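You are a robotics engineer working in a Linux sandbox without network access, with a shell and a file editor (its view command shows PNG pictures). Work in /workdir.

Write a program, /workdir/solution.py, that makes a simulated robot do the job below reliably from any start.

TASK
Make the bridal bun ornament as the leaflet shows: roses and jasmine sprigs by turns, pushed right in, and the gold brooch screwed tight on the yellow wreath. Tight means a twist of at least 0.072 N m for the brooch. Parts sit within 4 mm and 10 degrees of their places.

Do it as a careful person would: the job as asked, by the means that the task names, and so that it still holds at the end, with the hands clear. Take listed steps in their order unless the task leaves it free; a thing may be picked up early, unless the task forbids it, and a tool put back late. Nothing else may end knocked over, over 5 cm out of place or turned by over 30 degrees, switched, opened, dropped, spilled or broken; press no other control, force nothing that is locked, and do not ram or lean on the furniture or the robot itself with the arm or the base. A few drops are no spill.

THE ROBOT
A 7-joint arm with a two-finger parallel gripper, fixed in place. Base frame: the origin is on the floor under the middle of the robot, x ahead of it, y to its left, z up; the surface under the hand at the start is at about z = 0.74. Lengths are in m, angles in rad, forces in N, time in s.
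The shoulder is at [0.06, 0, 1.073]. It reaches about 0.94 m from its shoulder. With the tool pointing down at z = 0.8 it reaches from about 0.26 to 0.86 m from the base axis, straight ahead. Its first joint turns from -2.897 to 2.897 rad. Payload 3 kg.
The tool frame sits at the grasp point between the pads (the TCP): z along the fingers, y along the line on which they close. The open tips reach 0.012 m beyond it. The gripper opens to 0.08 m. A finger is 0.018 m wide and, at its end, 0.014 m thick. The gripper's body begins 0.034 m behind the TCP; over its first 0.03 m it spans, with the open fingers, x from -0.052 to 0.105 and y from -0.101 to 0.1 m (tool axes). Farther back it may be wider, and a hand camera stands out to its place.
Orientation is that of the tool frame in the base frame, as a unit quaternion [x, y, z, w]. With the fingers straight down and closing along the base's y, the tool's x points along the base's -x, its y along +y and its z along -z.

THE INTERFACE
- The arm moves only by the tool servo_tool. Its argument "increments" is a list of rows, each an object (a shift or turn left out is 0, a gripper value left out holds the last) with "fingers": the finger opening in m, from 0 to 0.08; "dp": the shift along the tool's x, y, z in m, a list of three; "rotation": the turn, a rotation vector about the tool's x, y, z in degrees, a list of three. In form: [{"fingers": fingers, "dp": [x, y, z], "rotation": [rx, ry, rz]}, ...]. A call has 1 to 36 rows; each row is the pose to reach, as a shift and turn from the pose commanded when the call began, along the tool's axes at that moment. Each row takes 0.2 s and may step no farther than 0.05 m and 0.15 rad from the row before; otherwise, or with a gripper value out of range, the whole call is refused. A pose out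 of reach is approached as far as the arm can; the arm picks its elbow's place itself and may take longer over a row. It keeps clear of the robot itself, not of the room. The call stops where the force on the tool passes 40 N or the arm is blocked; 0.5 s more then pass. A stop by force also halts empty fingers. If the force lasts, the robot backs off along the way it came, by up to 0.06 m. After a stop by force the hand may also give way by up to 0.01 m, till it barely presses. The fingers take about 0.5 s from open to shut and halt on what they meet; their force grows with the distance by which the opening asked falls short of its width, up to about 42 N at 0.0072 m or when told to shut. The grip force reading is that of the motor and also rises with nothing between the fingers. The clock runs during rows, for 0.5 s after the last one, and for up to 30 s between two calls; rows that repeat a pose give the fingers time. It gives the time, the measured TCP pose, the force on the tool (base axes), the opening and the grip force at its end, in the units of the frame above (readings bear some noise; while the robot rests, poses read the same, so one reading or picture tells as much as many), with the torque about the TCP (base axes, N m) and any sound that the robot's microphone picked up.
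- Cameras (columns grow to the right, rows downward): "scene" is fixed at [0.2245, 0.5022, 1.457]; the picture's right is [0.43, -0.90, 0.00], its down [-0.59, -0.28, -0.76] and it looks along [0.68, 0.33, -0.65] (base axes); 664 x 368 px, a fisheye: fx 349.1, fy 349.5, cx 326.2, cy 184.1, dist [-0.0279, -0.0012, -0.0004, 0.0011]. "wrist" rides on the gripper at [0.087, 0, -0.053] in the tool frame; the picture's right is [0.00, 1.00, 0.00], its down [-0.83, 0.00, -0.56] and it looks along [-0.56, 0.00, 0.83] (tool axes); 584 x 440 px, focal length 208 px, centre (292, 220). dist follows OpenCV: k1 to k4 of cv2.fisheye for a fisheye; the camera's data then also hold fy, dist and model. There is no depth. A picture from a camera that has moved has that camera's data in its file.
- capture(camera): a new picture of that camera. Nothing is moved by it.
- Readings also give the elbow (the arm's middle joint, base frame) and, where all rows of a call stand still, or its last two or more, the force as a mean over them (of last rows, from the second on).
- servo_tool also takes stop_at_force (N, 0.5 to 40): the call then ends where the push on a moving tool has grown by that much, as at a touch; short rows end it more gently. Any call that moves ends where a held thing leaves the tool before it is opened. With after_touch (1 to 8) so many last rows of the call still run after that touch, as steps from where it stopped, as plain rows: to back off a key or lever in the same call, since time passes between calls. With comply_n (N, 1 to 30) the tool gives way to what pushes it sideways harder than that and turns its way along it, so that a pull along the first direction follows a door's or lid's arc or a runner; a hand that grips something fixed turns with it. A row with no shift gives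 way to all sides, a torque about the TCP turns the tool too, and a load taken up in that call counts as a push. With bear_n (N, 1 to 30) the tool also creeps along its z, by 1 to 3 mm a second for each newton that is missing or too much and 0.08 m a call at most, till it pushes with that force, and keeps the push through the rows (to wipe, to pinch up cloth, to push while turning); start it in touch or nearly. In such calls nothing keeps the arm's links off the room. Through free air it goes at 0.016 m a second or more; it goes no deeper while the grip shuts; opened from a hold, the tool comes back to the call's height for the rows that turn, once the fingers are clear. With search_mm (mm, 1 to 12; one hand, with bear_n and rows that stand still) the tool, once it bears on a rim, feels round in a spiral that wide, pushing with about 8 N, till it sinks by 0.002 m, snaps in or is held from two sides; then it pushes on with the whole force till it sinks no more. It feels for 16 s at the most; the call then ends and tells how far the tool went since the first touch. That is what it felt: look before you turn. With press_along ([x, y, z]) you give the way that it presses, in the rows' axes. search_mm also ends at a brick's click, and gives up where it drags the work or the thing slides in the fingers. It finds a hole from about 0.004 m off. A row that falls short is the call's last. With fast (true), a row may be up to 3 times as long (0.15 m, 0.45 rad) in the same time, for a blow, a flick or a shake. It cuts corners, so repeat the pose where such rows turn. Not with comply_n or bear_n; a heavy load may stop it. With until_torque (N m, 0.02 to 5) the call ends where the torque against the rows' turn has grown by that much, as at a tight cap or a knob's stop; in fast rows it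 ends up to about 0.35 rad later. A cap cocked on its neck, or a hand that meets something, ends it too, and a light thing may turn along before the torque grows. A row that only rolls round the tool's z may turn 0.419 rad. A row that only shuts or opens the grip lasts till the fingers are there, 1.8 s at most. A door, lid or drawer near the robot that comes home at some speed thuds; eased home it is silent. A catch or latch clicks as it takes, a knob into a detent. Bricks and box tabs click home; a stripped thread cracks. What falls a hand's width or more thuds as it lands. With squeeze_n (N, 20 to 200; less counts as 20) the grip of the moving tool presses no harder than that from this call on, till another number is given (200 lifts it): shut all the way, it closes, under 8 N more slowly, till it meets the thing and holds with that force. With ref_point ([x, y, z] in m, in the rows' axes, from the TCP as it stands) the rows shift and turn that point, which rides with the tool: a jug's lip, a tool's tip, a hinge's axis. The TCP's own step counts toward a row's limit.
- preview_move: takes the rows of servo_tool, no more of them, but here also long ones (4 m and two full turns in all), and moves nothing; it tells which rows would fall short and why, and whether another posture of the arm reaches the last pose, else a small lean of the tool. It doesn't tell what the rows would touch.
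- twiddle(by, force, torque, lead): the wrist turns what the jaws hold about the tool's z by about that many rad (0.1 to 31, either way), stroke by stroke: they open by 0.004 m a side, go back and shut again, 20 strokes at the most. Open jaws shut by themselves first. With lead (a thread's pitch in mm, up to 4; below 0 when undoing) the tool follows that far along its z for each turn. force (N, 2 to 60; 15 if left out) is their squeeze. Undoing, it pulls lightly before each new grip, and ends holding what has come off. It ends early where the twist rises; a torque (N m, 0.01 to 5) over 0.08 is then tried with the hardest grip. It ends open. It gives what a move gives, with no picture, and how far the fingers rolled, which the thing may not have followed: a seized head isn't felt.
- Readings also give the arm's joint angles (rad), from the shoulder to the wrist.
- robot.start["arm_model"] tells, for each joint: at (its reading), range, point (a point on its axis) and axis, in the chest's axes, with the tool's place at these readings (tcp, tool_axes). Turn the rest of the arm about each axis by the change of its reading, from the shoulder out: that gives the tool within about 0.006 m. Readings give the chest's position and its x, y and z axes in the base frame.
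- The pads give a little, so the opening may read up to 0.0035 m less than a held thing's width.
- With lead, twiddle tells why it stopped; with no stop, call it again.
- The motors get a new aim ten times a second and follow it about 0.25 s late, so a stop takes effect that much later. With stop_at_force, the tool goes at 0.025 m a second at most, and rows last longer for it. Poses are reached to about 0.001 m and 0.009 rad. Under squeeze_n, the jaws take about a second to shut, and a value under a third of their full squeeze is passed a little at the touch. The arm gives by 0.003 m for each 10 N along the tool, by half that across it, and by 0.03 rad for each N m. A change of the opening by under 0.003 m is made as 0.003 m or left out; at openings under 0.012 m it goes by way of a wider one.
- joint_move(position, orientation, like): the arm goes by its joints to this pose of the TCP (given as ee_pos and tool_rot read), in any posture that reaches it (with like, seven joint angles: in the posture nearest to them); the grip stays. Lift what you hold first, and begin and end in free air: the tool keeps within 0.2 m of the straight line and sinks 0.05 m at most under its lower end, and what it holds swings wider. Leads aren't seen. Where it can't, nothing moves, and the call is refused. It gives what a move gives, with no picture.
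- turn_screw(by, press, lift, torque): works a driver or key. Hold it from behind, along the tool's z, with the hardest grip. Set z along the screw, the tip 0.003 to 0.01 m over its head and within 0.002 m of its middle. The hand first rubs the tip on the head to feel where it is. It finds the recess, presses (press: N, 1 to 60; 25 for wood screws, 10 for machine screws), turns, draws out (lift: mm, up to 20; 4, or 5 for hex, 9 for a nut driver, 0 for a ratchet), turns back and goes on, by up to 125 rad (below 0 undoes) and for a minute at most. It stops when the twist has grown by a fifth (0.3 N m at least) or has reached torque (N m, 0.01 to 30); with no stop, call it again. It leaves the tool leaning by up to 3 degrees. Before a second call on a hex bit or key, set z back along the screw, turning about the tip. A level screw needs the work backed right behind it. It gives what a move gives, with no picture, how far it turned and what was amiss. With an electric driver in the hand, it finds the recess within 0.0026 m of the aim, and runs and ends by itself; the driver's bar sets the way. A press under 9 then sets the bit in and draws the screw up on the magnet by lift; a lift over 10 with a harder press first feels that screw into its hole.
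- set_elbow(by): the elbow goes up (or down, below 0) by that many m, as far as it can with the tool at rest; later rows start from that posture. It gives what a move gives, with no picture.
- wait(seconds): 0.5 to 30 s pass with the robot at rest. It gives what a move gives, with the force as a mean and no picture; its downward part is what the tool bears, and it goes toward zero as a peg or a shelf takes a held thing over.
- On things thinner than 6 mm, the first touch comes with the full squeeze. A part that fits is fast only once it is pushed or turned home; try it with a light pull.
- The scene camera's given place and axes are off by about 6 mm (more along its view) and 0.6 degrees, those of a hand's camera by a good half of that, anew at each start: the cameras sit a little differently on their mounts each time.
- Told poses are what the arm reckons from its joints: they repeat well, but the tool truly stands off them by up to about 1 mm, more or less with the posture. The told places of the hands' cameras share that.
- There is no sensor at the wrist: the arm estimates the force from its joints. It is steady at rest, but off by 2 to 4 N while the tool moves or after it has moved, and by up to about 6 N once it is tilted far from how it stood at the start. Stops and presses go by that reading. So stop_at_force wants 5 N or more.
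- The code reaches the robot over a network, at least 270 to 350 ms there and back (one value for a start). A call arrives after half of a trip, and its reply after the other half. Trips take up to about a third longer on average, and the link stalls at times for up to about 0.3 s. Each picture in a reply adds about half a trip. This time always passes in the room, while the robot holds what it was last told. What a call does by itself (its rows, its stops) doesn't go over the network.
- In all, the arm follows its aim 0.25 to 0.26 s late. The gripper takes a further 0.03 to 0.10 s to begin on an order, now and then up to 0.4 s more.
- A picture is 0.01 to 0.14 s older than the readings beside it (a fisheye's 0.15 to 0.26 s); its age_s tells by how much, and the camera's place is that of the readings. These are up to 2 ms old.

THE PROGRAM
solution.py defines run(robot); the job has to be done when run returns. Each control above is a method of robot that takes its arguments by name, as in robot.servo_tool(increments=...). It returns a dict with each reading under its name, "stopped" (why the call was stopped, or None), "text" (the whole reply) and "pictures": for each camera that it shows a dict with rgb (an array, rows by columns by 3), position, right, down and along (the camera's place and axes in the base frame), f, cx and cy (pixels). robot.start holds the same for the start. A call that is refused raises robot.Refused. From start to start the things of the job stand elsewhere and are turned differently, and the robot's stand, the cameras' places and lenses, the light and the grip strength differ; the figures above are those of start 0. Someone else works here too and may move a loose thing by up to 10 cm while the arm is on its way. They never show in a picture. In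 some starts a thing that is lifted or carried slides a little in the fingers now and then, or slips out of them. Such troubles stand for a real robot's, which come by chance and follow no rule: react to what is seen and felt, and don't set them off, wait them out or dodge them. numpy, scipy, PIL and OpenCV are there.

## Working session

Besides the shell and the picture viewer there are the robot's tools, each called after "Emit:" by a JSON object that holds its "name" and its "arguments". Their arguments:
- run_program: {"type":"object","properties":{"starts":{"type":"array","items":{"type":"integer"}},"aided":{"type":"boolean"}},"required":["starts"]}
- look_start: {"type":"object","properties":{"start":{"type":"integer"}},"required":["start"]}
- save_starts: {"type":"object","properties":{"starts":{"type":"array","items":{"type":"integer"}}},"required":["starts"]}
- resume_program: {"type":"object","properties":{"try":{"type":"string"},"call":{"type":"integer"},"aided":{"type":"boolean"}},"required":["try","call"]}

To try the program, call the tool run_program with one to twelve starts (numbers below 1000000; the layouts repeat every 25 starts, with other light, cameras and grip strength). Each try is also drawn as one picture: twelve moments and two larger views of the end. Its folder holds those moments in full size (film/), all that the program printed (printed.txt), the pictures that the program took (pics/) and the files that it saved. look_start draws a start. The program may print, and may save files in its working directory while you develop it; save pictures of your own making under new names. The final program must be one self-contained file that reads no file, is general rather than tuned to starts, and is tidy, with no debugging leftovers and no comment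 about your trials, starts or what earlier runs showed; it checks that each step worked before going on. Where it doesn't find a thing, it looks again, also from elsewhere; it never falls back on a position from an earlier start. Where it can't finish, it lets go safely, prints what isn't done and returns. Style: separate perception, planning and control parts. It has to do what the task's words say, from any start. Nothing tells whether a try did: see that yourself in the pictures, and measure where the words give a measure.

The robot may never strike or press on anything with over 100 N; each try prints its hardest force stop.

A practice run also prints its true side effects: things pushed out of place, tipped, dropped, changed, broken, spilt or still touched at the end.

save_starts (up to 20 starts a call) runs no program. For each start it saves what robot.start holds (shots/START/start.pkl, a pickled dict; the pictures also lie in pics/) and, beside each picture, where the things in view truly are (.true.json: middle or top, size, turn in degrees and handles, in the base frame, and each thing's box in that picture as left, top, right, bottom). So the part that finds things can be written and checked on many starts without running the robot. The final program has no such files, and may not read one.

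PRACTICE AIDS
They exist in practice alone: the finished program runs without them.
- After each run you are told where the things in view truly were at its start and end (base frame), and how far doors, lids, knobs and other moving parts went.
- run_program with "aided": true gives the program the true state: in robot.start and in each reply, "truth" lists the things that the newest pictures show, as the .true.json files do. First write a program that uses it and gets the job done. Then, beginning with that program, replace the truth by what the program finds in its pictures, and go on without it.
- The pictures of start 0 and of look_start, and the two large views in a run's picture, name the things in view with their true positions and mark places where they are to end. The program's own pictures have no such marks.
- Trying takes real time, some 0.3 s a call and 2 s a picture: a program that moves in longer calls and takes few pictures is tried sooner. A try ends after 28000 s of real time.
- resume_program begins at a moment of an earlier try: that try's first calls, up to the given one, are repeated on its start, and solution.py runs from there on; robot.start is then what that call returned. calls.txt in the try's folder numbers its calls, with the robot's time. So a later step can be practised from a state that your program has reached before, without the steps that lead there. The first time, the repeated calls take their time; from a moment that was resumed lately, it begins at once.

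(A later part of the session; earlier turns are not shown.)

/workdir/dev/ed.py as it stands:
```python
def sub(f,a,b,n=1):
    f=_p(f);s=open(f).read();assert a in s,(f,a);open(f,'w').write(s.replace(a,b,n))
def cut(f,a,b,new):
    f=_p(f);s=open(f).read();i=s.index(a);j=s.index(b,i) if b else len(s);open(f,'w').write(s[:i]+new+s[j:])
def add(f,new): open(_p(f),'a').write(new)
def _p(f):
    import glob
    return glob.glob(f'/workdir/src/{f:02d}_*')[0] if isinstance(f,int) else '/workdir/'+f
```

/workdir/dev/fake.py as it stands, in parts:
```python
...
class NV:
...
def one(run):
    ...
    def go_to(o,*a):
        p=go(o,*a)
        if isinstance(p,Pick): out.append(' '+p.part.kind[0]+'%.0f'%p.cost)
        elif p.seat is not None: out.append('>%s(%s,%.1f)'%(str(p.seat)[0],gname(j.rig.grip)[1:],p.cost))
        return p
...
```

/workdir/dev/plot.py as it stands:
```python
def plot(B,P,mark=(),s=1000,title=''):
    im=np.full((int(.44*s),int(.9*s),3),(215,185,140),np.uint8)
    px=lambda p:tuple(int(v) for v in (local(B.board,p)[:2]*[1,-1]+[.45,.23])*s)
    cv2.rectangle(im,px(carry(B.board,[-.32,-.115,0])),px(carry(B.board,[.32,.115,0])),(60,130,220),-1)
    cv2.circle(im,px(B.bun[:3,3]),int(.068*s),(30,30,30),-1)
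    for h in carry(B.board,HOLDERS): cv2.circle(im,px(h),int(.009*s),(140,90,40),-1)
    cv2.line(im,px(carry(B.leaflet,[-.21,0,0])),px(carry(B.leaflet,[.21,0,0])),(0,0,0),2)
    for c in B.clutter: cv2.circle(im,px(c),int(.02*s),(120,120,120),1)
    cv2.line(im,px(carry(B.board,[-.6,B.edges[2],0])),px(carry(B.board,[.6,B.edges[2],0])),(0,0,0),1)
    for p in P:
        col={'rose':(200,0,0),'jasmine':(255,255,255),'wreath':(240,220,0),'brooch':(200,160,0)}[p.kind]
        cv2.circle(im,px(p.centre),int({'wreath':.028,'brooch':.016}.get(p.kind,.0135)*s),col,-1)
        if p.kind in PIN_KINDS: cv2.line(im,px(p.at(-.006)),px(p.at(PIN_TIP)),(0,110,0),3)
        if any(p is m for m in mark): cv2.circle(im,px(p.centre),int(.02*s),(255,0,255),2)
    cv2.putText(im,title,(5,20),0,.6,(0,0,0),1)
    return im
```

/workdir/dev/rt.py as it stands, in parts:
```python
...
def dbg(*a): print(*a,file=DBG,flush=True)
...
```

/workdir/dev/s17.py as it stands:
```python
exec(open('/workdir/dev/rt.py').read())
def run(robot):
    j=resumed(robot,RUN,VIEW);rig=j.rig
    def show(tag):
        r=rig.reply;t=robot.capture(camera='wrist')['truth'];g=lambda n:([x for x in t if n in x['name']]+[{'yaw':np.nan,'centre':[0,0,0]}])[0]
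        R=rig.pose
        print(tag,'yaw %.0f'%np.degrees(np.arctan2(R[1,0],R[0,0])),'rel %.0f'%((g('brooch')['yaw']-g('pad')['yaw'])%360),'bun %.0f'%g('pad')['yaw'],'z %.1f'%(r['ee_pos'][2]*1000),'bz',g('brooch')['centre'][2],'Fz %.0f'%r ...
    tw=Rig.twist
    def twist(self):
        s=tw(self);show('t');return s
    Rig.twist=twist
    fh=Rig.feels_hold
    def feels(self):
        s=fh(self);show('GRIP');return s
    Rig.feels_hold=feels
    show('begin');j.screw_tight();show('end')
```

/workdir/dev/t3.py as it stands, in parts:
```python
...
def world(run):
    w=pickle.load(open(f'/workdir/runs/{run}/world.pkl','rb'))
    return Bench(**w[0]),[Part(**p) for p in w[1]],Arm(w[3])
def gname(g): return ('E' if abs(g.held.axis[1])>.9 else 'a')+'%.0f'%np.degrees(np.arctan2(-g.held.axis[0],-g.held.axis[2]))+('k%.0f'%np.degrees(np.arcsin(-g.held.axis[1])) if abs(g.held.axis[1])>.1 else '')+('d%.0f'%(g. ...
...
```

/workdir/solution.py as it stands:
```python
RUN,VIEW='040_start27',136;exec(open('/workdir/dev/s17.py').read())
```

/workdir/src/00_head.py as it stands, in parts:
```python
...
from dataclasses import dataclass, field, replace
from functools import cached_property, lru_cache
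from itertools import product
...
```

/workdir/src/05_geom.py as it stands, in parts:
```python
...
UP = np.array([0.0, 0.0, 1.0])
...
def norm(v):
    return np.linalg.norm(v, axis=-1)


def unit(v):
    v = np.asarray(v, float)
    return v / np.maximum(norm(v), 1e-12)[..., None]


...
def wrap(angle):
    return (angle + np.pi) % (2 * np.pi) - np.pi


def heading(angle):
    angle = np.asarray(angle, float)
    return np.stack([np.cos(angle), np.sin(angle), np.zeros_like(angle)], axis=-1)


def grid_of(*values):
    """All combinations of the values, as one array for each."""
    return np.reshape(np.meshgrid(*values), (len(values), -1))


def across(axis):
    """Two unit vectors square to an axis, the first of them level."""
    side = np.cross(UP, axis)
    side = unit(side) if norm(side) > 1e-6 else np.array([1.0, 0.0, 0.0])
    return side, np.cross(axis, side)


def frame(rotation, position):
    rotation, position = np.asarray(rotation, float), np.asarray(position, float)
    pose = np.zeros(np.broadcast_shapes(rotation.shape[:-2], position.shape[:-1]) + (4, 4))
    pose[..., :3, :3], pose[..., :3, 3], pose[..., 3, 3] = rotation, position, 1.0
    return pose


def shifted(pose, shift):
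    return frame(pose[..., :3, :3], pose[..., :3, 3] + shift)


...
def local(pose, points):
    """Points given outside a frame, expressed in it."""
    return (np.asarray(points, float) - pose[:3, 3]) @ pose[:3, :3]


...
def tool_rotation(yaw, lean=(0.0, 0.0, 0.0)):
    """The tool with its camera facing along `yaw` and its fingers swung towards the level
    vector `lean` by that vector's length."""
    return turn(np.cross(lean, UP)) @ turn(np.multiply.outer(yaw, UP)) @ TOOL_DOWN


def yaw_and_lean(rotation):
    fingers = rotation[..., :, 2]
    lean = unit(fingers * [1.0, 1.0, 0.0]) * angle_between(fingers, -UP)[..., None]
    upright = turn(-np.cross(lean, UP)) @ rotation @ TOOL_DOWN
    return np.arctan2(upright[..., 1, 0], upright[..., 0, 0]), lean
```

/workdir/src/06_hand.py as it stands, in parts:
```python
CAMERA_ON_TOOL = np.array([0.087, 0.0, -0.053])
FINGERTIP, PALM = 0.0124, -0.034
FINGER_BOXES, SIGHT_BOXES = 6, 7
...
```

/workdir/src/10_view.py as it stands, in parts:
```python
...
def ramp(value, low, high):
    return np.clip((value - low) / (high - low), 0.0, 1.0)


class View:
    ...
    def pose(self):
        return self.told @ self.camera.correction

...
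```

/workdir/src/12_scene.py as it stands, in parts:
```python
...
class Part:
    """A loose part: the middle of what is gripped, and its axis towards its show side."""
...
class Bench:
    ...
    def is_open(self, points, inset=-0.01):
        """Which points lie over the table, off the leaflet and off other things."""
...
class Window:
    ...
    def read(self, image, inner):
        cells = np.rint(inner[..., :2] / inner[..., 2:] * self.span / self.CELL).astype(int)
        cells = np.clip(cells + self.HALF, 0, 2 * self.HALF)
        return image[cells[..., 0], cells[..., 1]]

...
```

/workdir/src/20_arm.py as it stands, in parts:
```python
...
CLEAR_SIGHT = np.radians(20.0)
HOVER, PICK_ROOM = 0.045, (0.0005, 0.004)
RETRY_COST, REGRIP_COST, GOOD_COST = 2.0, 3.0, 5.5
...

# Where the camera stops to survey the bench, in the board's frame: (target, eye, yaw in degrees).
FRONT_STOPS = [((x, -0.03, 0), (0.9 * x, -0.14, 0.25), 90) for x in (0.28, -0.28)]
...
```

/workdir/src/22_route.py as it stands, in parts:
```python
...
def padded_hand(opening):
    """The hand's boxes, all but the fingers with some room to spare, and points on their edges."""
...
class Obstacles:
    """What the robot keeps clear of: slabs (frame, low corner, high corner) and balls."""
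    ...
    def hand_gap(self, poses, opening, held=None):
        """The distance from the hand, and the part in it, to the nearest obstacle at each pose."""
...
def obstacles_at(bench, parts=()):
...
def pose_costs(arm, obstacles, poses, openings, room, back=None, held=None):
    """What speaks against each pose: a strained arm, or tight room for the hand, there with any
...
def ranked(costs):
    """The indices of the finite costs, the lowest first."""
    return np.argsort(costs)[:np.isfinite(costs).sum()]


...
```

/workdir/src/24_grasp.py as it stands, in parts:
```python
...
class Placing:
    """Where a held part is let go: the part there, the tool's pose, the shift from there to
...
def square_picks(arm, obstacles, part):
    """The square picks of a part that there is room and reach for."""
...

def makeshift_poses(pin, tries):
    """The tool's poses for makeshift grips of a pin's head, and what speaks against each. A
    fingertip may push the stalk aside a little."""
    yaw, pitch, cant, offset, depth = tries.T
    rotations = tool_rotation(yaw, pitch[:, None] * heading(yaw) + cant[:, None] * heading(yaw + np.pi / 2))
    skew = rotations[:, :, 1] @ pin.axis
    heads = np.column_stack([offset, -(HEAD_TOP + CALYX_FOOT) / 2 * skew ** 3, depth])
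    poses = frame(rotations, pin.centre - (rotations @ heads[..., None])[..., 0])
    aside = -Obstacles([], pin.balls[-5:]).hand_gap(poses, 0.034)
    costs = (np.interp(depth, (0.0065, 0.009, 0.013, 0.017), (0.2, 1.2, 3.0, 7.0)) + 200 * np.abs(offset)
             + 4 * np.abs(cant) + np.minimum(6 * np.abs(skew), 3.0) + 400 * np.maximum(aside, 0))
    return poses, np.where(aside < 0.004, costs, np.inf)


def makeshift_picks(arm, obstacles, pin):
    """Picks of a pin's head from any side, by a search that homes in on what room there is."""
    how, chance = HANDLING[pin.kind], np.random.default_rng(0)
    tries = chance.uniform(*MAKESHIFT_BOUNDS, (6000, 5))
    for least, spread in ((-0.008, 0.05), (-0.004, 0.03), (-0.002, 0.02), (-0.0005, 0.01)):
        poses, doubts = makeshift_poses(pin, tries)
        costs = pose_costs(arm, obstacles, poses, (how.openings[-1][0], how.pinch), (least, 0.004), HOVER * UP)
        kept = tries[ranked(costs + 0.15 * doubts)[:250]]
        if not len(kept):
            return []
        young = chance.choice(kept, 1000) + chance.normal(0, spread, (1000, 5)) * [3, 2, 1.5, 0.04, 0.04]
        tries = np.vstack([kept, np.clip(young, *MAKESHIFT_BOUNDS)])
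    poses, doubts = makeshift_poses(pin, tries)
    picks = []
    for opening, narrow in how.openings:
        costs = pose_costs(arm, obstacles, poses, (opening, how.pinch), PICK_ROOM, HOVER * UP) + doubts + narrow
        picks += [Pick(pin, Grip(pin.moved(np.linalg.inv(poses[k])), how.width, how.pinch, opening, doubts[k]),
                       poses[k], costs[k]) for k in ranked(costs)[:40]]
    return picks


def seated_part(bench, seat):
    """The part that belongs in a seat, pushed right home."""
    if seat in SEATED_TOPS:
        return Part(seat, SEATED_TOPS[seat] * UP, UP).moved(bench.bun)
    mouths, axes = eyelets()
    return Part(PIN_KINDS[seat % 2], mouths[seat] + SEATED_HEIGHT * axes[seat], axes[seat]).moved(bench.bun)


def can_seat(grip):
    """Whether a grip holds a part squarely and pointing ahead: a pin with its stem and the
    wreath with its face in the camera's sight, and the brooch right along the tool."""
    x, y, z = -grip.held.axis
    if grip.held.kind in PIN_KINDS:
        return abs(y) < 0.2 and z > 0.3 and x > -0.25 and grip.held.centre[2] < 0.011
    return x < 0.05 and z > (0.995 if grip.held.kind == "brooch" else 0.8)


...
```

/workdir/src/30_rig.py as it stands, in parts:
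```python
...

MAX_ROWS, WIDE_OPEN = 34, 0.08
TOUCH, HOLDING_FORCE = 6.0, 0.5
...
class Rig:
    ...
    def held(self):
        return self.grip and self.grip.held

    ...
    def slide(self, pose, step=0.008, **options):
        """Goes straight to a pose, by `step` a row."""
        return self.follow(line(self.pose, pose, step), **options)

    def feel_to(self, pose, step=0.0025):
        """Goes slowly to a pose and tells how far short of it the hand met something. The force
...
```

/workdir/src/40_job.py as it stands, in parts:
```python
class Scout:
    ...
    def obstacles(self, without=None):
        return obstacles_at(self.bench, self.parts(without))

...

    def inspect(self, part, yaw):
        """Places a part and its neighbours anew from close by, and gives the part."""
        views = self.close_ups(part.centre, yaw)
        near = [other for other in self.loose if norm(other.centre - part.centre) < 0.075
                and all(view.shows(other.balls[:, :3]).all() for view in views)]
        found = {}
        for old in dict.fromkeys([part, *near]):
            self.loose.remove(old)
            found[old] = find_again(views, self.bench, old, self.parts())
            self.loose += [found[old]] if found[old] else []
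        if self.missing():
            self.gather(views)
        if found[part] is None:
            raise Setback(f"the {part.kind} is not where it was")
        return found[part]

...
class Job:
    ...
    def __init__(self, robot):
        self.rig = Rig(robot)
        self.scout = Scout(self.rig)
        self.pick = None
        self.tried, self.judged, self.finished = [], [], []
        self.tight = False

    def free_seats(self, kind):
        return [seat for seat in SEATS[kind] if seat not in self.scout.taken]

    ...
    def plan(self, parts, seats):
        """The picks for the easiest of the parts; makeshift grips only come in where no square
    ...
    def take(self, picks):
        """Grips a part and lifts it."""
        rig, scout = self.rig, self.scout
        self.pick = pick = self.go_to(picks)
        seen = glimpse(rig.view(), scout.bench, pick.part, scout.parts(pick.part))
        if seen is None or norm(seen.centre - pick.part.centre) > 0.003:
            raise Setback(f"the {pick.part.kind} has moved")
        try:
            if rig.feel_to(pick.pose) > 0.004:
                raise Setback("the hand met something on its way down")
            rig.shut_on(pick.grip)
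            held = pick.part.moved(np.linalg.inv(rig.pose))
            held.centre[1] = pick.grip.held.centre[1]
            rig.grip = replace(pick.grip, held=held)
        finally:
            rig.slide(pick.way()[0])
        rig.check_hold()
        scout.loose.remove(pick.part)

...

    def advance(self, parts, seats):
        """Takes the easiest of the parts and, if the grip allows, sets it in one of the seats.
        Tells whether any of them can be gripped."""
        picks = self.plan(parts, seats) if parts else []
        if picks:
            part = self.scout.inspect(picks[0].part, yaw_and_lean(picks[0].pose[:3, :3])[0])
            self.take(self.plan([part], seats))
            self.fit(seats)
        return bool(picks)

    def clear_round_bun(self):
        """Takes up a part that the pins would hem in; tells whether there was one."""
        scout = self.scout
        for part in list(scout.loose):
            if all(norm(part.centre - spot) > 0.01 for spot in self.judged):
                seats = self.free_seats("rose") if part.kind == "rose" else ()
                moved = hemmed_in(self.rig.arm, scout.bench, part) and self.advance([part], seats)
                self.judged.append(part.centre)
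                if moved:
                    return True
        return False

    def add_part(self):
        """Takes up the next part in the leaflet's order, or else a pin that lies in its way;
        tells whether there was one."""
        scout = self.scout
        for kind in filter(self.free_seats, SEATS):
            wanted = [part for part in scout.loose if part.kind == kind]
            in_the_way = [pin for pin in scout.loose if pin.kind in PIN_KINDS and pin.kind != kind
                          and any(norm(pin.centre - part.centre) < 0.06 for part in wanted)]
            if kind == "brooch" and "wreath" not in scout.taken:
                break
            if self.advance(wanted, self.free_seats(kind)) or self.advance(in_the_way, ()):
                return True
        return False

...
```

View /workdir/pics/hard.png

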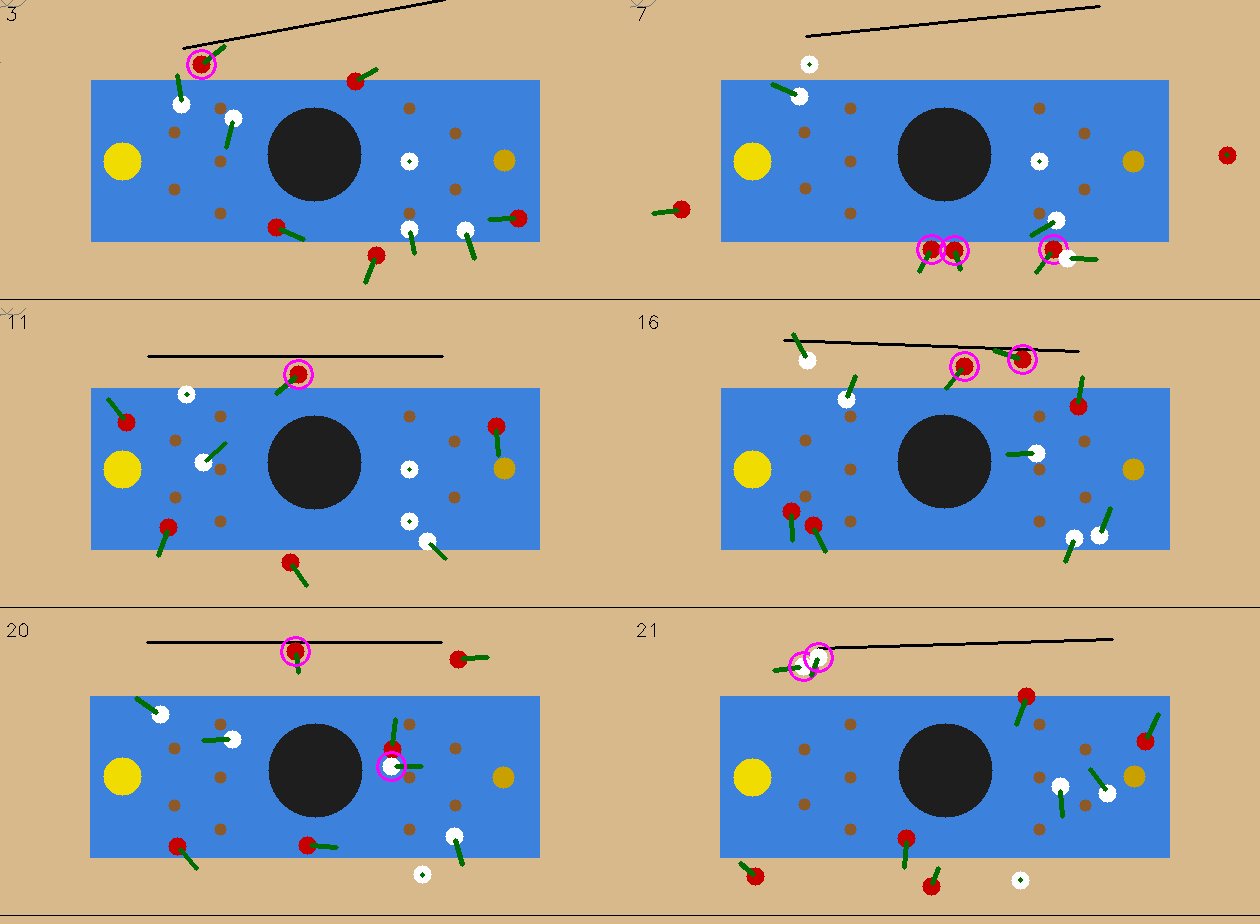

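```bash
cd /workdir; cat > /tmp/e3.py <<'EOF'
exec(open('/workdir/dev/ed.py').read())
sub(24,'''def makeshift_poses(pin, tries):''','''def slanted(yaw, pitch, cant):
    """The tool's rotations with the fingers swung towards the camera by `pitch` and aside by `cant`."""
    return tool_rotation(yaw, pitch[:, None] * heading(yaw) + cant[:, None] * heading(yaw + np.pi / 2))


def makeshift_poses(pin, tries):''')
sub(24,"    rotations = tool_rotation(yaw, pitch[:, None] * heading(yaw) + cant[:, None] * heading(yaw + np.pi / 2))\n    skew","    rotations = slanted(yaw, pitch, cant)\n    skew")
sub(24,'''def seated_part(bench, seat):''','''def roominess(arm, obstacles, spot):
    """The share of the hand's bearings in which it has room to grip a pin's head at a spot."""
    yaw, pitch = grid_of(ROLLS, np.radians(np.arange(-40, 41, 10)))
    rotations = slanted(yaw, pitch, 0 * yaw)
    poses = frame(rotations, spot - 0.008 * rotations[:, :, 2])
    return np.isfinite(pose_costs(arm, obstacles, poses, (0.034,), PICK_ROOM)).mean()


def roomier_shifts(arm, obstacles, pin):
    """Free, level shifts that take a pin's head to where it is easier to grip, as (cost, shift)."""
    here, shifts = roominess(arm, obstacles, pin.centre), []
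    for way, length in product(heading(ROLLS), (0.03, 0.055, 0.08)):
        trail = pin.centre + 0.002 * UP + np.outer(np.arange(0.0, length + 0.001, 0.005), way)
        gaps = obstacles.gap(trail)
        if gaps.min() > min(gaps[0] - 0.001, 0.012):
            there = roominess(arm, obstacles, pin.centre + length * way)
            if there > 1.3 * here + 0.005:
                shifts.append((15 * length - np.log(there) + max(-way @ pin.axis, 0.0), length * way))
    return sorted(shifts, key=lambda option: option[0])


def nudges(arm, obstacles, bench, pin):
    """The ways to set a fingertip down behind a pin's head, so as to push it to a better spot."""
    chance, placings = np.random.default_rng(0), []
    with_pin = Obstacles(obstacles.slabs, np.vstack([obstacles.balls, pin.balls]))
    shifts = [option for option in roomier_shifts(arm, obstacles, pin) if bench.is_open(pin.centre + option[1], 0.045)]
    for (cost, shift), side in product(shifts[:6], (-1, 0, 1)):
        opening, way = abs(side) * WIDE_OPEN, unit(shift)
        yaw, pitch, cant, height = chance.uniform(*NUDGE_BOUNDS, (3000, 4)).T
        rotations = slanted(yaw, pitch, cant)
        tips = pin.centre - NUDGE_STANDOFF * way + np.outer(height, UP)
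        poses = frame(rotations, tips - rotations @ [0.0, side * (opening / 2 + 0.007), FINGERTIP])
        askew = np.arccos(np.abs(way @ rotations[:, :, :2]).max(1))
        costs = np.where(askew < 0.5, cost + 4 * askew + 250 * (height - NUDGE_BOUNDS[0, 3]), np.inf)
        for share in np.linspace(0.0, 1.1, 9):
            free, ends = np.isfinite(costs), share in (0.0, 1.1)
            costs[free] += pose_costs(arm, obstacles if share else with_pin, shifted(poses[free], share * shift),
                                      (opening,), PICK_ROOM, HOVER * UP if ends else None) / 4
        placings += [Placing(Part(pin.kind, pin.centre + shift, pin.axis), poses[k], HOVER * UP, opening, costs[k])
                     for k in ranked(costs)[:3]]
    return sorted(placings, key=lambda placing: placing.cost)


def seated_part(bench, seat):''')
sub(20,'''# Where the camera stops''','''# A nudge begins so far behind the middle of the head. Its bounds: the tool's yaw, its pitch and its
# cant, and the fingertip's height over that middle.
NUDGE_STANDOFF = 0.031
NUDGE_BOUNDS = np.array([(-np.pi, -0.8, -0.45, -0.007), (np.pi, 0.8, 0.45, 0.003)])

# Where the camera stops''')
sub(30,"MAX_ROWS, WIDE_OPEN = 34, 0.08","MAX_ROWS = 34")
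sub(6,"FINGERTIP, PALM = 0.0124, -0.034","FINGERTIP, PALM, WIDE_OPEN = 0.0124, -0.034, 0.08")
EOF
python /tmp/e3.py; grep -A4 'def grid_of' src/05_geom.py; cat > dev/p3.py <<'EOF'
exec(open('/workdir/dev/t3.py').read().split("def one")[0])
A={r.split('start')[1]:r for r in open('/workdir/dev/all.txt').read().split()}
def one(a):
    k,x,y=a;B,P,arm=world(A[k]);p=min(P,key=lambda p:norm(local(B.board,p.centre)[:2]*1000-[x,y]));t=time.time()
    O=obstacles_at(B,[q for q in P if q is not p]);N=nudges(arm,O,B,p);s=f'{a} here {roominess(arm,O,p.centre):.3f} n{len(N)} {time.time()-t:.0f}s'
    for n in N[:1]+N[3:4]:
        R=B.board[:3,:3].T@n.pose[:3,:3];yw,ln=yaw_and_lean(R)
        pk=square_picks(arm,O,n.part)+makeshift_picks(arm,O,n.part);b=min(pk,key=lambda x:x.cost) if pk else None
        low=(padded_hand(round(n.opening,3))[2]@n.pose[2,:3]+n.pose[2,3]).min()-p.centre[2]
        s+='\n    c%.1f shift %s open %.2f yaw %.0f lean %s low %.0f there %.3f '%(n.cost,((n.part.centre-p.centre)@B.board[:3,:3]*1000)[:2].round(),n.opening,np.degrees(yw),np.degrees(ln[:2]).round(),low*1000,roominess(arm,O,n.part.centre))+('NONE' if b is None else gname(b.grip)+' c%.1f'%b.cost)
    return s
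from multiprocessing import Pool
for s in Pool(2).imap(one,[('3',-162,138),('7',154,-127),('7',-20,-127),('7',13,-127),('11',-24,135),('16',111,156),('16',27,147),('20',-28,180),('21',-180,171),('8',-156,154)]): print(s,flush=True)
EOF
python dev/p3.py
```

```text
def grid_of(*values):
    """All combinations of the values, as one array for each."""
    return np.reshape(np.meshgrid(*values), (len(values), -1))


('3', -162, 138) here 0.000 n0 1s
('7', 154, -127) here 0.000 n15 2s
    c7.1 shift [-21. -21.] open 0.00 yaw 135 lean [-0.  0.] low -1 there 0.259 a-60 c0.1
    c7.7 shift [-25. -17.] open 0.08 yaw 30 lean [-5. -7.] low 0 there 0.185 a55 c0.3
('7', -20, -127) here 0.000 n18 2s
    c5.0 shift [-17. -25.] open 0.08 yaw 59 lean [1. 3.] low 2 there 0.472 a120 c0.1
    c6.4 shift [-17. -25.] open 0.00 yaw 140 lean [0. 4.] low 0 there 0.472 a120 c0.1
('7', 13, -127) here 0.000 n5 2s
    c6.4 shift [ 17. -25.] open 0.08 yaw 121 lean [-1.  4.] low -1 there 0.466 a130 c0.3
    c8.8 shift [ 17. -25.] open 0.08 yaw -67 lean [ 2. -5.] low 1 there 0.466 a130 c0.3
('11', -24, 135) here 0.000 n0 0s
('16', 111, 156) here 0.003 n0 2s
('16', 27, 147) here 0.000 n9 2s
    c9.5 shift [-80.  -7.] open 0.08 yaw 107 lean [-4. -0.] low 1 there 0.019 a81k14 c1.9
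    c10.8 shift [30. -3.] open 0.08 yaw -86 lean [11. 30.] low -5 there 0.006 a-99k-38 c3.8
('20', -28, 180) here 0.000 n0 2s
('21', -180, 171) here 0.000 n0 1s
('8', -156, 154) here 0.003 n1 2s
    c10.2 shift [ 53. -14.] open 0.08 yaw -82 lean [ 8. 34.] low -5 there 0.025 a50 c1.3
```

```bash
cd /workdir; cat > dev/p4.py <<'EOF'
exec(open('/workdir/dev/t3.py').read().split("def one")[0])
A={r.split('start')[1]:r for r in open('/workdir/dev/all.txt').read().split()}
def one(a):
    k,x,y=a;B,P,arm=world(A[k]);p=min(P,key=lambda p:norm(local(B.board,p.centre)[:2]*1000-[x,y]));t=time.time()
    O=obstacles_at(B,[q for q in P if q is not p]);s=str(a)+' board %s shoulder %s'%(B.board[:2,3].round(2),local(B.board,arm.shoulder).round(2))
    T=np.random.default_rng(0).uniform((-np.pi,-.7,-.38),(np.pi,.7,.38),(8000,3));R=slanted(*T.T)
    for dx in (-.16,-.12,-.08,-.05,0,.05,.08,.12,.16):
      s+='\n dx %.2f'%dx
      for dy in (0,-.03):
        spot=p.centre+dx*B.leaflet[:3,0]+dy*B.leaflet[:3,1]
        if O.gap(spot[None]+.002*UP)[0]<.008: continue
        poses=frame(R,spot-.008*R[:,:,2]);hg=O.hand_gap(poses,.034)>.0005;ok=np.isfinite(pose_costs(arm,O,poses,(.034,),PICK_ROOM))
        s+=' | hand %d all %d'%(hg.sum(),ok.sum())
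        if ok.any() and dy==0: 
            yw=np.degrees(wrap(T[ok,0]-np.arctan2(B.board[1,0],B.board[0,0])));s+=' yaw %s pitch %s cant %s'%tuple(np.percentile(v,[0,100]).round() for v in (yw,np.degrees(T[ok,1]),np.degrees(T[ok,2])))
    return s
from multiprocessing import Pool
for s in Pool(2).imap(one,[('3',-162,138),('11',-24,135),('20',-28,180),('21',-180,171)]): print(s,flush=True)
EOF
python dev/p4.py
```

```text
('3', -162, 138) board [0.37 0.62] shoulder [ 0.21 -0.66  0.32]
 dx -0.16
 dx -0.12
 dx -0.08
 dx -0.05 | hand 7 all 0
 dx 0.00 | hand 57 all 0
 dx 0.05 | hand 56 all 4 yaw [-85. -67.] pitch [-30. -29.] cant [-6.  2.]
 dx 0.08 | hand 54 all 23 yaw [-102.   85.] pitch [-38.  23.] cant [-6.  8.] | hand 3 all 0
 dx 0.12 | hand 30 all 14 yaw [-109.  -67.] pitch [-37. -29.] cant [-6.  6.] | hand 51 all 3
 dx 0.16 | hand 27 all 14 yaw [-89. 127.] pitch [-35.  24.] cant [-8.  6.] | hand 113 all 17
('11', -24, 135) board [0.37 0.54] shoulder [ 0.16 -0.61  0.32]
 dx -0.16 | hand 0 all 0
 dx -0.12 | hand 10 all 10 yaw [72. 83.] pitch [ 7. 15.] cant [-6. 12.]
 dx -0.08 | hand 20 all 20 yaw [72. 85.] pitch [ 7. 19.] cant [-6. 12.]
 dx -0.05 | hand 26 all 26 yaw [-89.  86.] pitch [-33.  20.] cant [-10.  12.]
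 dx 0.00 | hand 0 all 0
 dx 0.05 | hand 0 all 0
 dx 0.08 | hand 11 all 11 yaw [101. 107.] pitch [ 7. 25.] cant [-7.  9.]
 dx 0.12 | hand 48 all 48 yaw [-107.  107.] pitch [-36.  25.] cant [-10.  12.]
 dx 0.16 | hand 41 all 41 yaw [ 69. 111.] pitch [ 7. 27.] cant [-10.  10.]
('20', -28, 180) board [0.44 0.55] shoulder [ 0.11 -0.66  0.32]
 dx -0.16 | hand 14 all 0 | hand 272 all 37
 dx -0.12 | hand 6 all 4 yaw [-98. -91.] pitch [-40. -36.] cant [-4.  1.] | hand 236 all 45
 dx -0.08 | hand 5 all 3 yaw [-96. -91.] pitch [-40. -36.] cant [-2.  1.] | hand 247 all 75
 dx -0.05 | hand 19 all 8 yaw [-95.  93.] pitch [-37.  28.] cant [-1.  8.] | hand 203 all 84
 dx 0.00 | hand 6 all 0 | hand 113 all 54
 dx 0.05 | hand 6 all 0 | hand 101 all 43
 dx 0.08 | hand 6 all 0 | hand 152 all 81
 dx 0.12 | hand 15 all 9 yaw [86. 95.] pitch [17. 25.] cant [-3.  3.] | hand 216 all 126
 dx 0.16 | hand 6 all 3 yaw [-91. -87.] pitch [-40. -36.] cant [-6. -1.] | hand 272 all 168
('21', -180, 171) board [0.41 0.51] shoulder [ 0.11 -0.61  0.32]
 dx -0.16 | hand 2173 all 0 | hand 1667 all 36
 dx -0.12 | hand 1446 all 10 yaw [-96. -71.] pitch [-40. -33.] cant [-3.  3.] | hand 679 all 75
 dx -0.08 | hand 382 all 19 yaw [-89. 106.] pitch [-38.  27.] cant [-3.  4.] | hand 302 all 63
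 dx -0.05 | hand 0 all 0 | hand 11 all 5
 dx 0.00 | hand 0 all 0 | hand 25 all 21
 dx 0.05 | hand 1 all 1 yaw [-91. -91.] pitch [-36. -36.] cant [-2. -2.] | hand 222 all 191
 dx 0.08 | hand 9 all 8 yaw [-91.  96.] pitch [-36.  27.] cant [-3.  6.] | hand 174 all 162
 dx 0.12 | hand 2 all 0 | hand 97 all 90
 dx 0.16 | hand 2 all 0 | hand 28 all 26
```

```bash
cd /workdir; cat > /tmp/e4.py <<'EOF'
exec(open('/workdir/dev/ed.py').read())
sub(24,'''def makeshift_poses(pin, tries):''','''def homed_in(bounds, costs_of):
    """Tries (three angles and two lengths) of low cost within the bounds, by a search that homes
    in on what room there is. `costs_of` takes tries and the least room to ask for."""
    chance = np.random.default_rng(0)
    tries = chance.uniform(*bounds, (6000, 5))
    for least, spread in ((-0.008, 0.05), (-0.004, 0.03), (-0.002, 0.02), (-0.0005, 0.01)):
        kept = tries[ranked(costs_of(tries, least))[:250]]
        if not len(kept):
            return tries[:1]
        young = chance.choice(kept, 1000) + chance.normal(0, spread, (1000, 5)) * [3, 2, 1.5, 0.04, 0.04]
        tries = np.vstack([kept, np.clip(young, *bounds)])
    return tries


def makeshift_poses(pin, tries):''')
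cut(24,'def makeshift_picks','    picks = []\n','''def makeshift_picks(arm, obstacles, pin):
    """Picks of a pin's head from any side."""
    how = HANDLING[pin.kind]

    def costs_of(tries, least):
        poses, doubts = makeshift_poses(pin, tries)
        return 0.15 * doubts + pose_costs(arm, obstacles, poses, (how.openings[-1][0], how.pinch),
                                          (least, PICK_ROOM[1]), HOVER * UP)

    poses, doubts = makeshift_poses(pin, homed_in(MAKESHIFT_BOUNDS, costs_of))
''')
cut(24,'def roominess','def seated_part','''def roominess(arm, obstacles, spot):
    """About the share of the hand's bearings in which it has room to grip a pin's head at a spot."""
    yaw, pitch = grid_of(ROLLS, np.radians(np.arange(-42, 43, 7)))
    rotations = slanted(yaw, pitch, 0 * yaw)
    poses = frame(rotations, spot - 0.008 * rotations[:, :, 2])
    ease = ramp(obstacles.hand_gap(poses, 0.034), -0.006, 0.003) ** 3
    reached = np.isfinite(pose_costs(arm, obstacles, poses[ease > 0], (), PICK_ROOM))
    return ease[ease > 0] @ reached / len(poses)


def roomier_shifts(arm, obstacles, bench, pin):
    """Free, level shifts that take a pin's head to where it is easier to grip, as (cost, shift)."""
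    here, shifts = roominess(arm, obstacles, pin.centre), []
    for way, length in product(heading(ROLLS) @ bench.leaflet[:3, :3].T, (0.03, 0.055, 0.08)):
        trail = pin.centre + 0.002 * UP + np.outer(np.linspace(0.0, length, 12), way)
        gaps = obstacles.gap(np.vstack([pin.centre + 0.009 * UP - NUDGE_STANDOFF * way, trail]))
        if gaps[0] > 0.005 and gaps[1:].min() > min(gaps[1] - 0.001, 0.012) and bench.is_open(trail[-1], 0.045):
            there = roominess(arm, obstacles, pin.centre + length * way)
            if there > 1.5 * here:
                shifts.append((15 * length - np.log(there) + max(-way @ pin.axis, 0.0), length * way))
    return sorted(shifts, key=lambda option: option[0])


def nudge_poses(arm, obstacles, pin, shift, side, tries, least):
    """The tool's poses that set a fingertip down behind a pin's head, and what speaks against
    pushing it from there by `shift`. `side` names one of the open fingers; 0 is both, shut."""
    yaw, pitch, cant, offset, height = tries.T
    rotations, opening, way = slanted(yaw, pitch, cant), abs(side) * WIDE_OPEN, unit(shift)
    tips = pin.centre - NUDGE_STANDOFF * way + np.outer(offset, across(way)[0]) + np.outer(height, UP)
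    poses = frame(rotations, tips - rotations @ [0.0, side * (opening / 2 + 0.007), FINGERTIP])
    askew = np.arccos(np.abs(way @ rotations[:, :, :2]).max(1))
    costs = np.where(askew < 0.55, 3 * askew + 200 * np.abs(offset) + 2 * ramp(height, -0.005, 0.003), np.inf)
    with_pin = Obstacles(obstacles.slabs, np.vstack([obstacles.balls, pin.balls]))
    for share in np.linspace(0.0, 1.0, 7):
        free, back = np.isfinite(costs), None if 0 < share < 1 else HOVER * UP
        costs[free] += pose_costs(arm, obstacles if share else with_pin, shifted(poses[free], share * shift),
                                  (opening,), (least, PICK_ROOM[1]), back) / 2
    return poses, costs


def nudges(arm, obstacles, bench, pin):
    """The ways to push a pin to a better spot: the pin there, and the pose where the push begins."""
    placings = []
    for (cost, shift), side in product(roomier_shifts(arm, obstacles, bench, pin)[:12], (-1, 0, 1)):
        rate = partial(nudge_poses, arm, obstacles, pin, shift, side)
        poses, costs = rate(homed_in(NUDGE_BOUNDS, lambda tries, least: rate(tries, least)[1]), PICK_ROOM[0])
        placings += [Placing(Part(pin.kind, pin.centre + shift, pin.axis), poses[k], HOVER * UP,
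                             abs(side) * WIDE_OPEN, cost + costs[k]) for k in ranked(costs)[:1]]
        if len(placings) > 7:
            break
    return placings


''')
sub(20,'''cant, and the fingertip's height over that middle.''','''cant, and where the fingertip is beside and over that middle.''')
sub(20,"np.array([(-np.pi, -0.8, -0.45, -0.007), (np.pi, 0.8, 0.45, 0.003)])","np.array([(-4.0, -0.8, -0.45, -0.005, -0.007), (4.0, 0.8, 0.45, 0.005, 0.003)])")
sub(0,"cached_property, lru_cache","cached_property, lru_cache, partial")
sub('dev/p3.py',"N=nudges(arm,O,B,p)","N=sorted(nudges(arm,O,B,p),key=lambda n:n.cost)")
sub('dev/p3.py',"N[:1]+N[3:4]","N[:2]")
sub('dev/p3.py',"here {roominess(arm,O,p.centre):.3f}","here {roominess(arm,O,p.centre):.4f}")
sub('dev/p3.py',"there %.3f","there %.4f")
EOF
python /tmp/e4.py; python dev/p3.py
```

```text
('3', -162, 138) here 0.0000 n5 17s
    c13.1 shift [80.  1.] open 0.08 yaw -91 lean [-2. 26.] low -6 there 0.0125 a61k52 c3.7
    c15.4 shift [55.  1.] open 0.08 yaw -90 lean [-2. 27.] low -5 there 0.0044 E69k68 c5.4
('7', 154, -127) here 0.0017 n8 33s
    c5.3 shift [-50. -24.] open 0.08 yaw 28 lean [-0. -4.] low 2 there 0.5122 a-60 c0.1
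    c5.3 shift [-50. -24.] open 0.08 yaw -155 lean [ 3. -5.] low 2 there 0.5122 a-60 c0.1
('7', -20, -127) here 0.0009 n8 32s
    c4.4 shift [-17. -25.] open 0.08 yaw 55 lean [-1.  2.] low 2 there 0.4686 a120 c0.1
    c4.6 shift [-17. -25.] open 0.08 yaw 56 lean [-1. -1.] low 3 there 0.4686 a120 c0.1
('7', 13, -127) here 0.0001 n8 23s
    c5.8 shift [ 21. -21.] open 0.08 yaw 136 lean [0. 0.] low 3 there 0.3385 a130 c0.3
    c5.8 shift [ 18. -24.] open 0.08 yaw 123 lean [-0.  0.] low 3 there 0.4314 a130 c0.3
('11', -24, 135) here 0.0000 n8 17s
    c9.2 shift [-30.   5.] open 0.08 yaw 76 lean [ 4. -2.] low 1 there 0.0034 a113k37 c4.6
    c9.7 shift [-55.  -0.] open 0.08 yaw 108 lean [-4. -3.] low -2 there 0.0050 a104k38 c3.4
('16', 111, 156) here 0.0038 n8 14s
    c8.8 shift [ 78. -17.] open 0.08 yaw 86 lean [ 4. 16.] low 0 there 0.0253 a-85k56 c3.4
    c9.1 shift [29. -6.] open 0.08 yaw 87 lean [ 4. 20.] low -0 there 0.0104 a-83k62 c4.0
('16', 27, 147) here 0.0006 n8 16s
    c7.3 shift [29. -6.] open 0.08 yaw 71 lean [ 3. -1.] low 1 there 0.0122 a74k48 c3.3
    c7.5 shift [ 78. -17.] open 0.08 yaw 71 lean [ 3. -3.] low -3 there 0.0191 a69k34 c3.3
('20', -28, 180) here 0.0000 n8 11s
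    c11.0 shift [-54.  -9.] open 0.08 yaw -111 lean [10. 27.] low -3 there 0.0086 a-165 c2.2
    c11.3 shift [-79. -14.] open 0.08 yaw -111 lean [12. 27.] low -2 there 0.0084 a-164 c1.6
('21', -180, 171) here 0.0000 n0 8s
('8', -156, 154) here 0.0049 n8 26s
    c7.9 shift [-27. -12.] open 0.08 yaw -78 lean [ 4. 36.] low -11 there 0.0138 a36k-10 c2.3
    c9.5 shift [-27. -12.] open 0.08 yaw -65 lean [-14.  23.] low -4 there 0.0138 a36k-10 c2.3
```

```bash
cd /workdir; cat > /tmp/e5.py <<'EOF'
exec(open('/workdir/dev/ed.py').read())
sub(20,'''# A nudge begins so far behind the middle of the head. Its bounds: the tool's yaw, its pitch and its
# cant, and where the fingertip is beside and over that middle.
NUDGE_STANDOFF = 0.031''','''# A nudge begins so far behind the middle of the head and goes so far before it touches. Its bounds:
# the tool's yaw, its pitch and its cant, and where the fingertip is beside and over that middle.
NUDGE_STANDOFF, NUDGE_SLACK = 0.031, 0.009''')
sub(24,"shifted(poses[free], share * shift),\n                                  (opening,)","shifted(poses[free], share * stroke),\n                                  (opening,)")
sub(24,"    with_pin = Obstacles(obstacles.slabs, np.vstack([obstacles.balls, pin.balls]))\n","    with_pin, stroke = Obstacles(obstacles.slabs, np.vstack([obstacles.balls, pin.balls])), shift + NUDGE_SLACK * way\n")
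cut(40,"    def advance(self","    def clear_round_bun",'''    def nudge(self, pin):
        """Pushes a pin with a fingertip to where it is easier to grip; tells whether there is a way to."""
        rig, scout = self.rig, self.scout
        placings = nudges(rig.arm, scout.obstacles(pin), scout.bench, pin) if pin.kind in PIN_KINDS else []
        self.nudged += 1
        if placings:
            placing = self.go_to(placings)
            shift = placing.part.centre - pin.centre
            if rig.feel_to(placing.pose) < 0.004:
                short = rig.feel_to(shifted(placing.pose, shift + NUDGE_SLACK * unit(shift)))
                scout.loose[scout.loose.index(pin)] = replace(pin, centre=placing.part.centre - short * unit(shift))
                rig.slide(shifted(rig.pose, 0.003 * (UP - unit(shift))))
            rig.slide(shifted(rig.pose, placing.back))
        return bool(placings)

    def awkward(self, picks):
        """Whether the best of the picks is too shallow to trust, or picks there have failed twice."""
        return (not picks or picks[0].grip.held.centre[2] > TRUSTED_DEPTH
                or sum(norm(pose[:3, 3] - picks[0].pose[:3, 3]) < 0.015 for pose in self.tried) > 1)

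    def advance(self, parts, seats):
        """Takes the easiest of the parts and, if the grip allows, sets it in one of the seats; one
        that lies awkwardly is nudged instead. Tells whether any of them can be gripped."""
        picks = self.plan(parts, seats) if parts else []
        if not picks:
            return False
        part = self.scout.inspect(picks[0].part, yaw_and_lean(picks[0].pose[:3, :3])[0])
        picks = self.plan([part], seats)
        if not (self.awkward(picks) and self.nudged < 2 and self.nudge(part)):
            self.take(picks)
            self.fit(seats)
        return True

''')
sub(40,"            if self.advance(wanted, self.free_seats(kind)) or self.advance(in_the_way, ()):","            if (self.advance(wanted, self.free_seats(kind)) or self.advance(in_the_way, ())\n                    or any(self.nudged < 5 and self.nudge(scout.inspect(part)) for part in wanted[:1])):")
sub(40,"def inspect(self, part, yaw):","def inspect(self, part, yaw=None):")
sub(40,"        self.tight = False\n","        self.nudged, self.tight = 0, False\n")
sub(40,"        self.pick = pick = self.go_to(picks)\n","        self.pick = pick = self.go_to(picks)\n        self.nudged = 0\n")
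sub(20,"HOVER, PICK_ROOM = 0.045, (0.0005, 0.004)","HOVER, PICK_ROOM, TRUSTED_DEPTH = 0.045, (0.0005, 0.004), 0.011")
sub(24,"grip.held.centre[2] < 0.011","grip.held.centre[2] < TRUSTED_DEPTH")
sub('dev/fake.py',"        elif p.seat is not None:","        elif sys._getframe(1).f_code.co_name=='nudge': out.append('!N%.0f'%p.cost)\n        elif p.seat is not None:")
sub('dev/fake.py',"out.append(' '+p.part.kind[0]+'%.0f'%p.cost)","out.append(' '+p.part.kind[0]+'%.0f'%p.cost);out.extend(['!d%.0f'%(p.grip.held.centre[2]*1000)]*int(p.grip.held.centre[2]>.0095))")
EOF
python /tmp/e5.py; time python dev/fake.py 3 7 11 20 21 8
```

```text
3!N17!N10 takes 17 | 12 940s cpu 96
7 r9!d10!N5 takes 20 | 12 1050s cpu 127
11!N10 takes 16 | 12 916s cpu 91
20!N12 r10 takes 21 | 12 1077s cpu 88
21 j9 j10 j12!d10 takes 23 | 12 1108s cpu 99
8 takes 20 | 12 1030s cpu 83
real	4m59.072s
user	9m27.498s
sys	0m11.353s
```

```bash
cd /workdir; echo "exec(open('/workdir/dev/rt.py').read())" > solution.py; cat > dev/q.sh <<'EOF'
#!/bin/bash
# only the noteworthy lines of each run
for d in /workdir/runs/$1*; do echo "== $(basename $d) takes $(grep -c ' TAKE ' $d/dbg.txt)"; grep -v '^  ' $d/dbg.txt | sed 's/TRUE err //;s/ tilt / t/;s/dtilt/dt/;s/glimpse //;s/ back [0-9]*//' | grep -v 'hover ok\|^ bun 2 (\|held ok' | grep -B${2:-1} 'SETBACK\|NUDGE\|GONE\|SURVEY\|NONE\|None\|False\|TWISTS\|END' | grep -v '^--' | cut -c1-150; done
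EOF
chmod +x dev/q.sh
```

```text
(no output)
```

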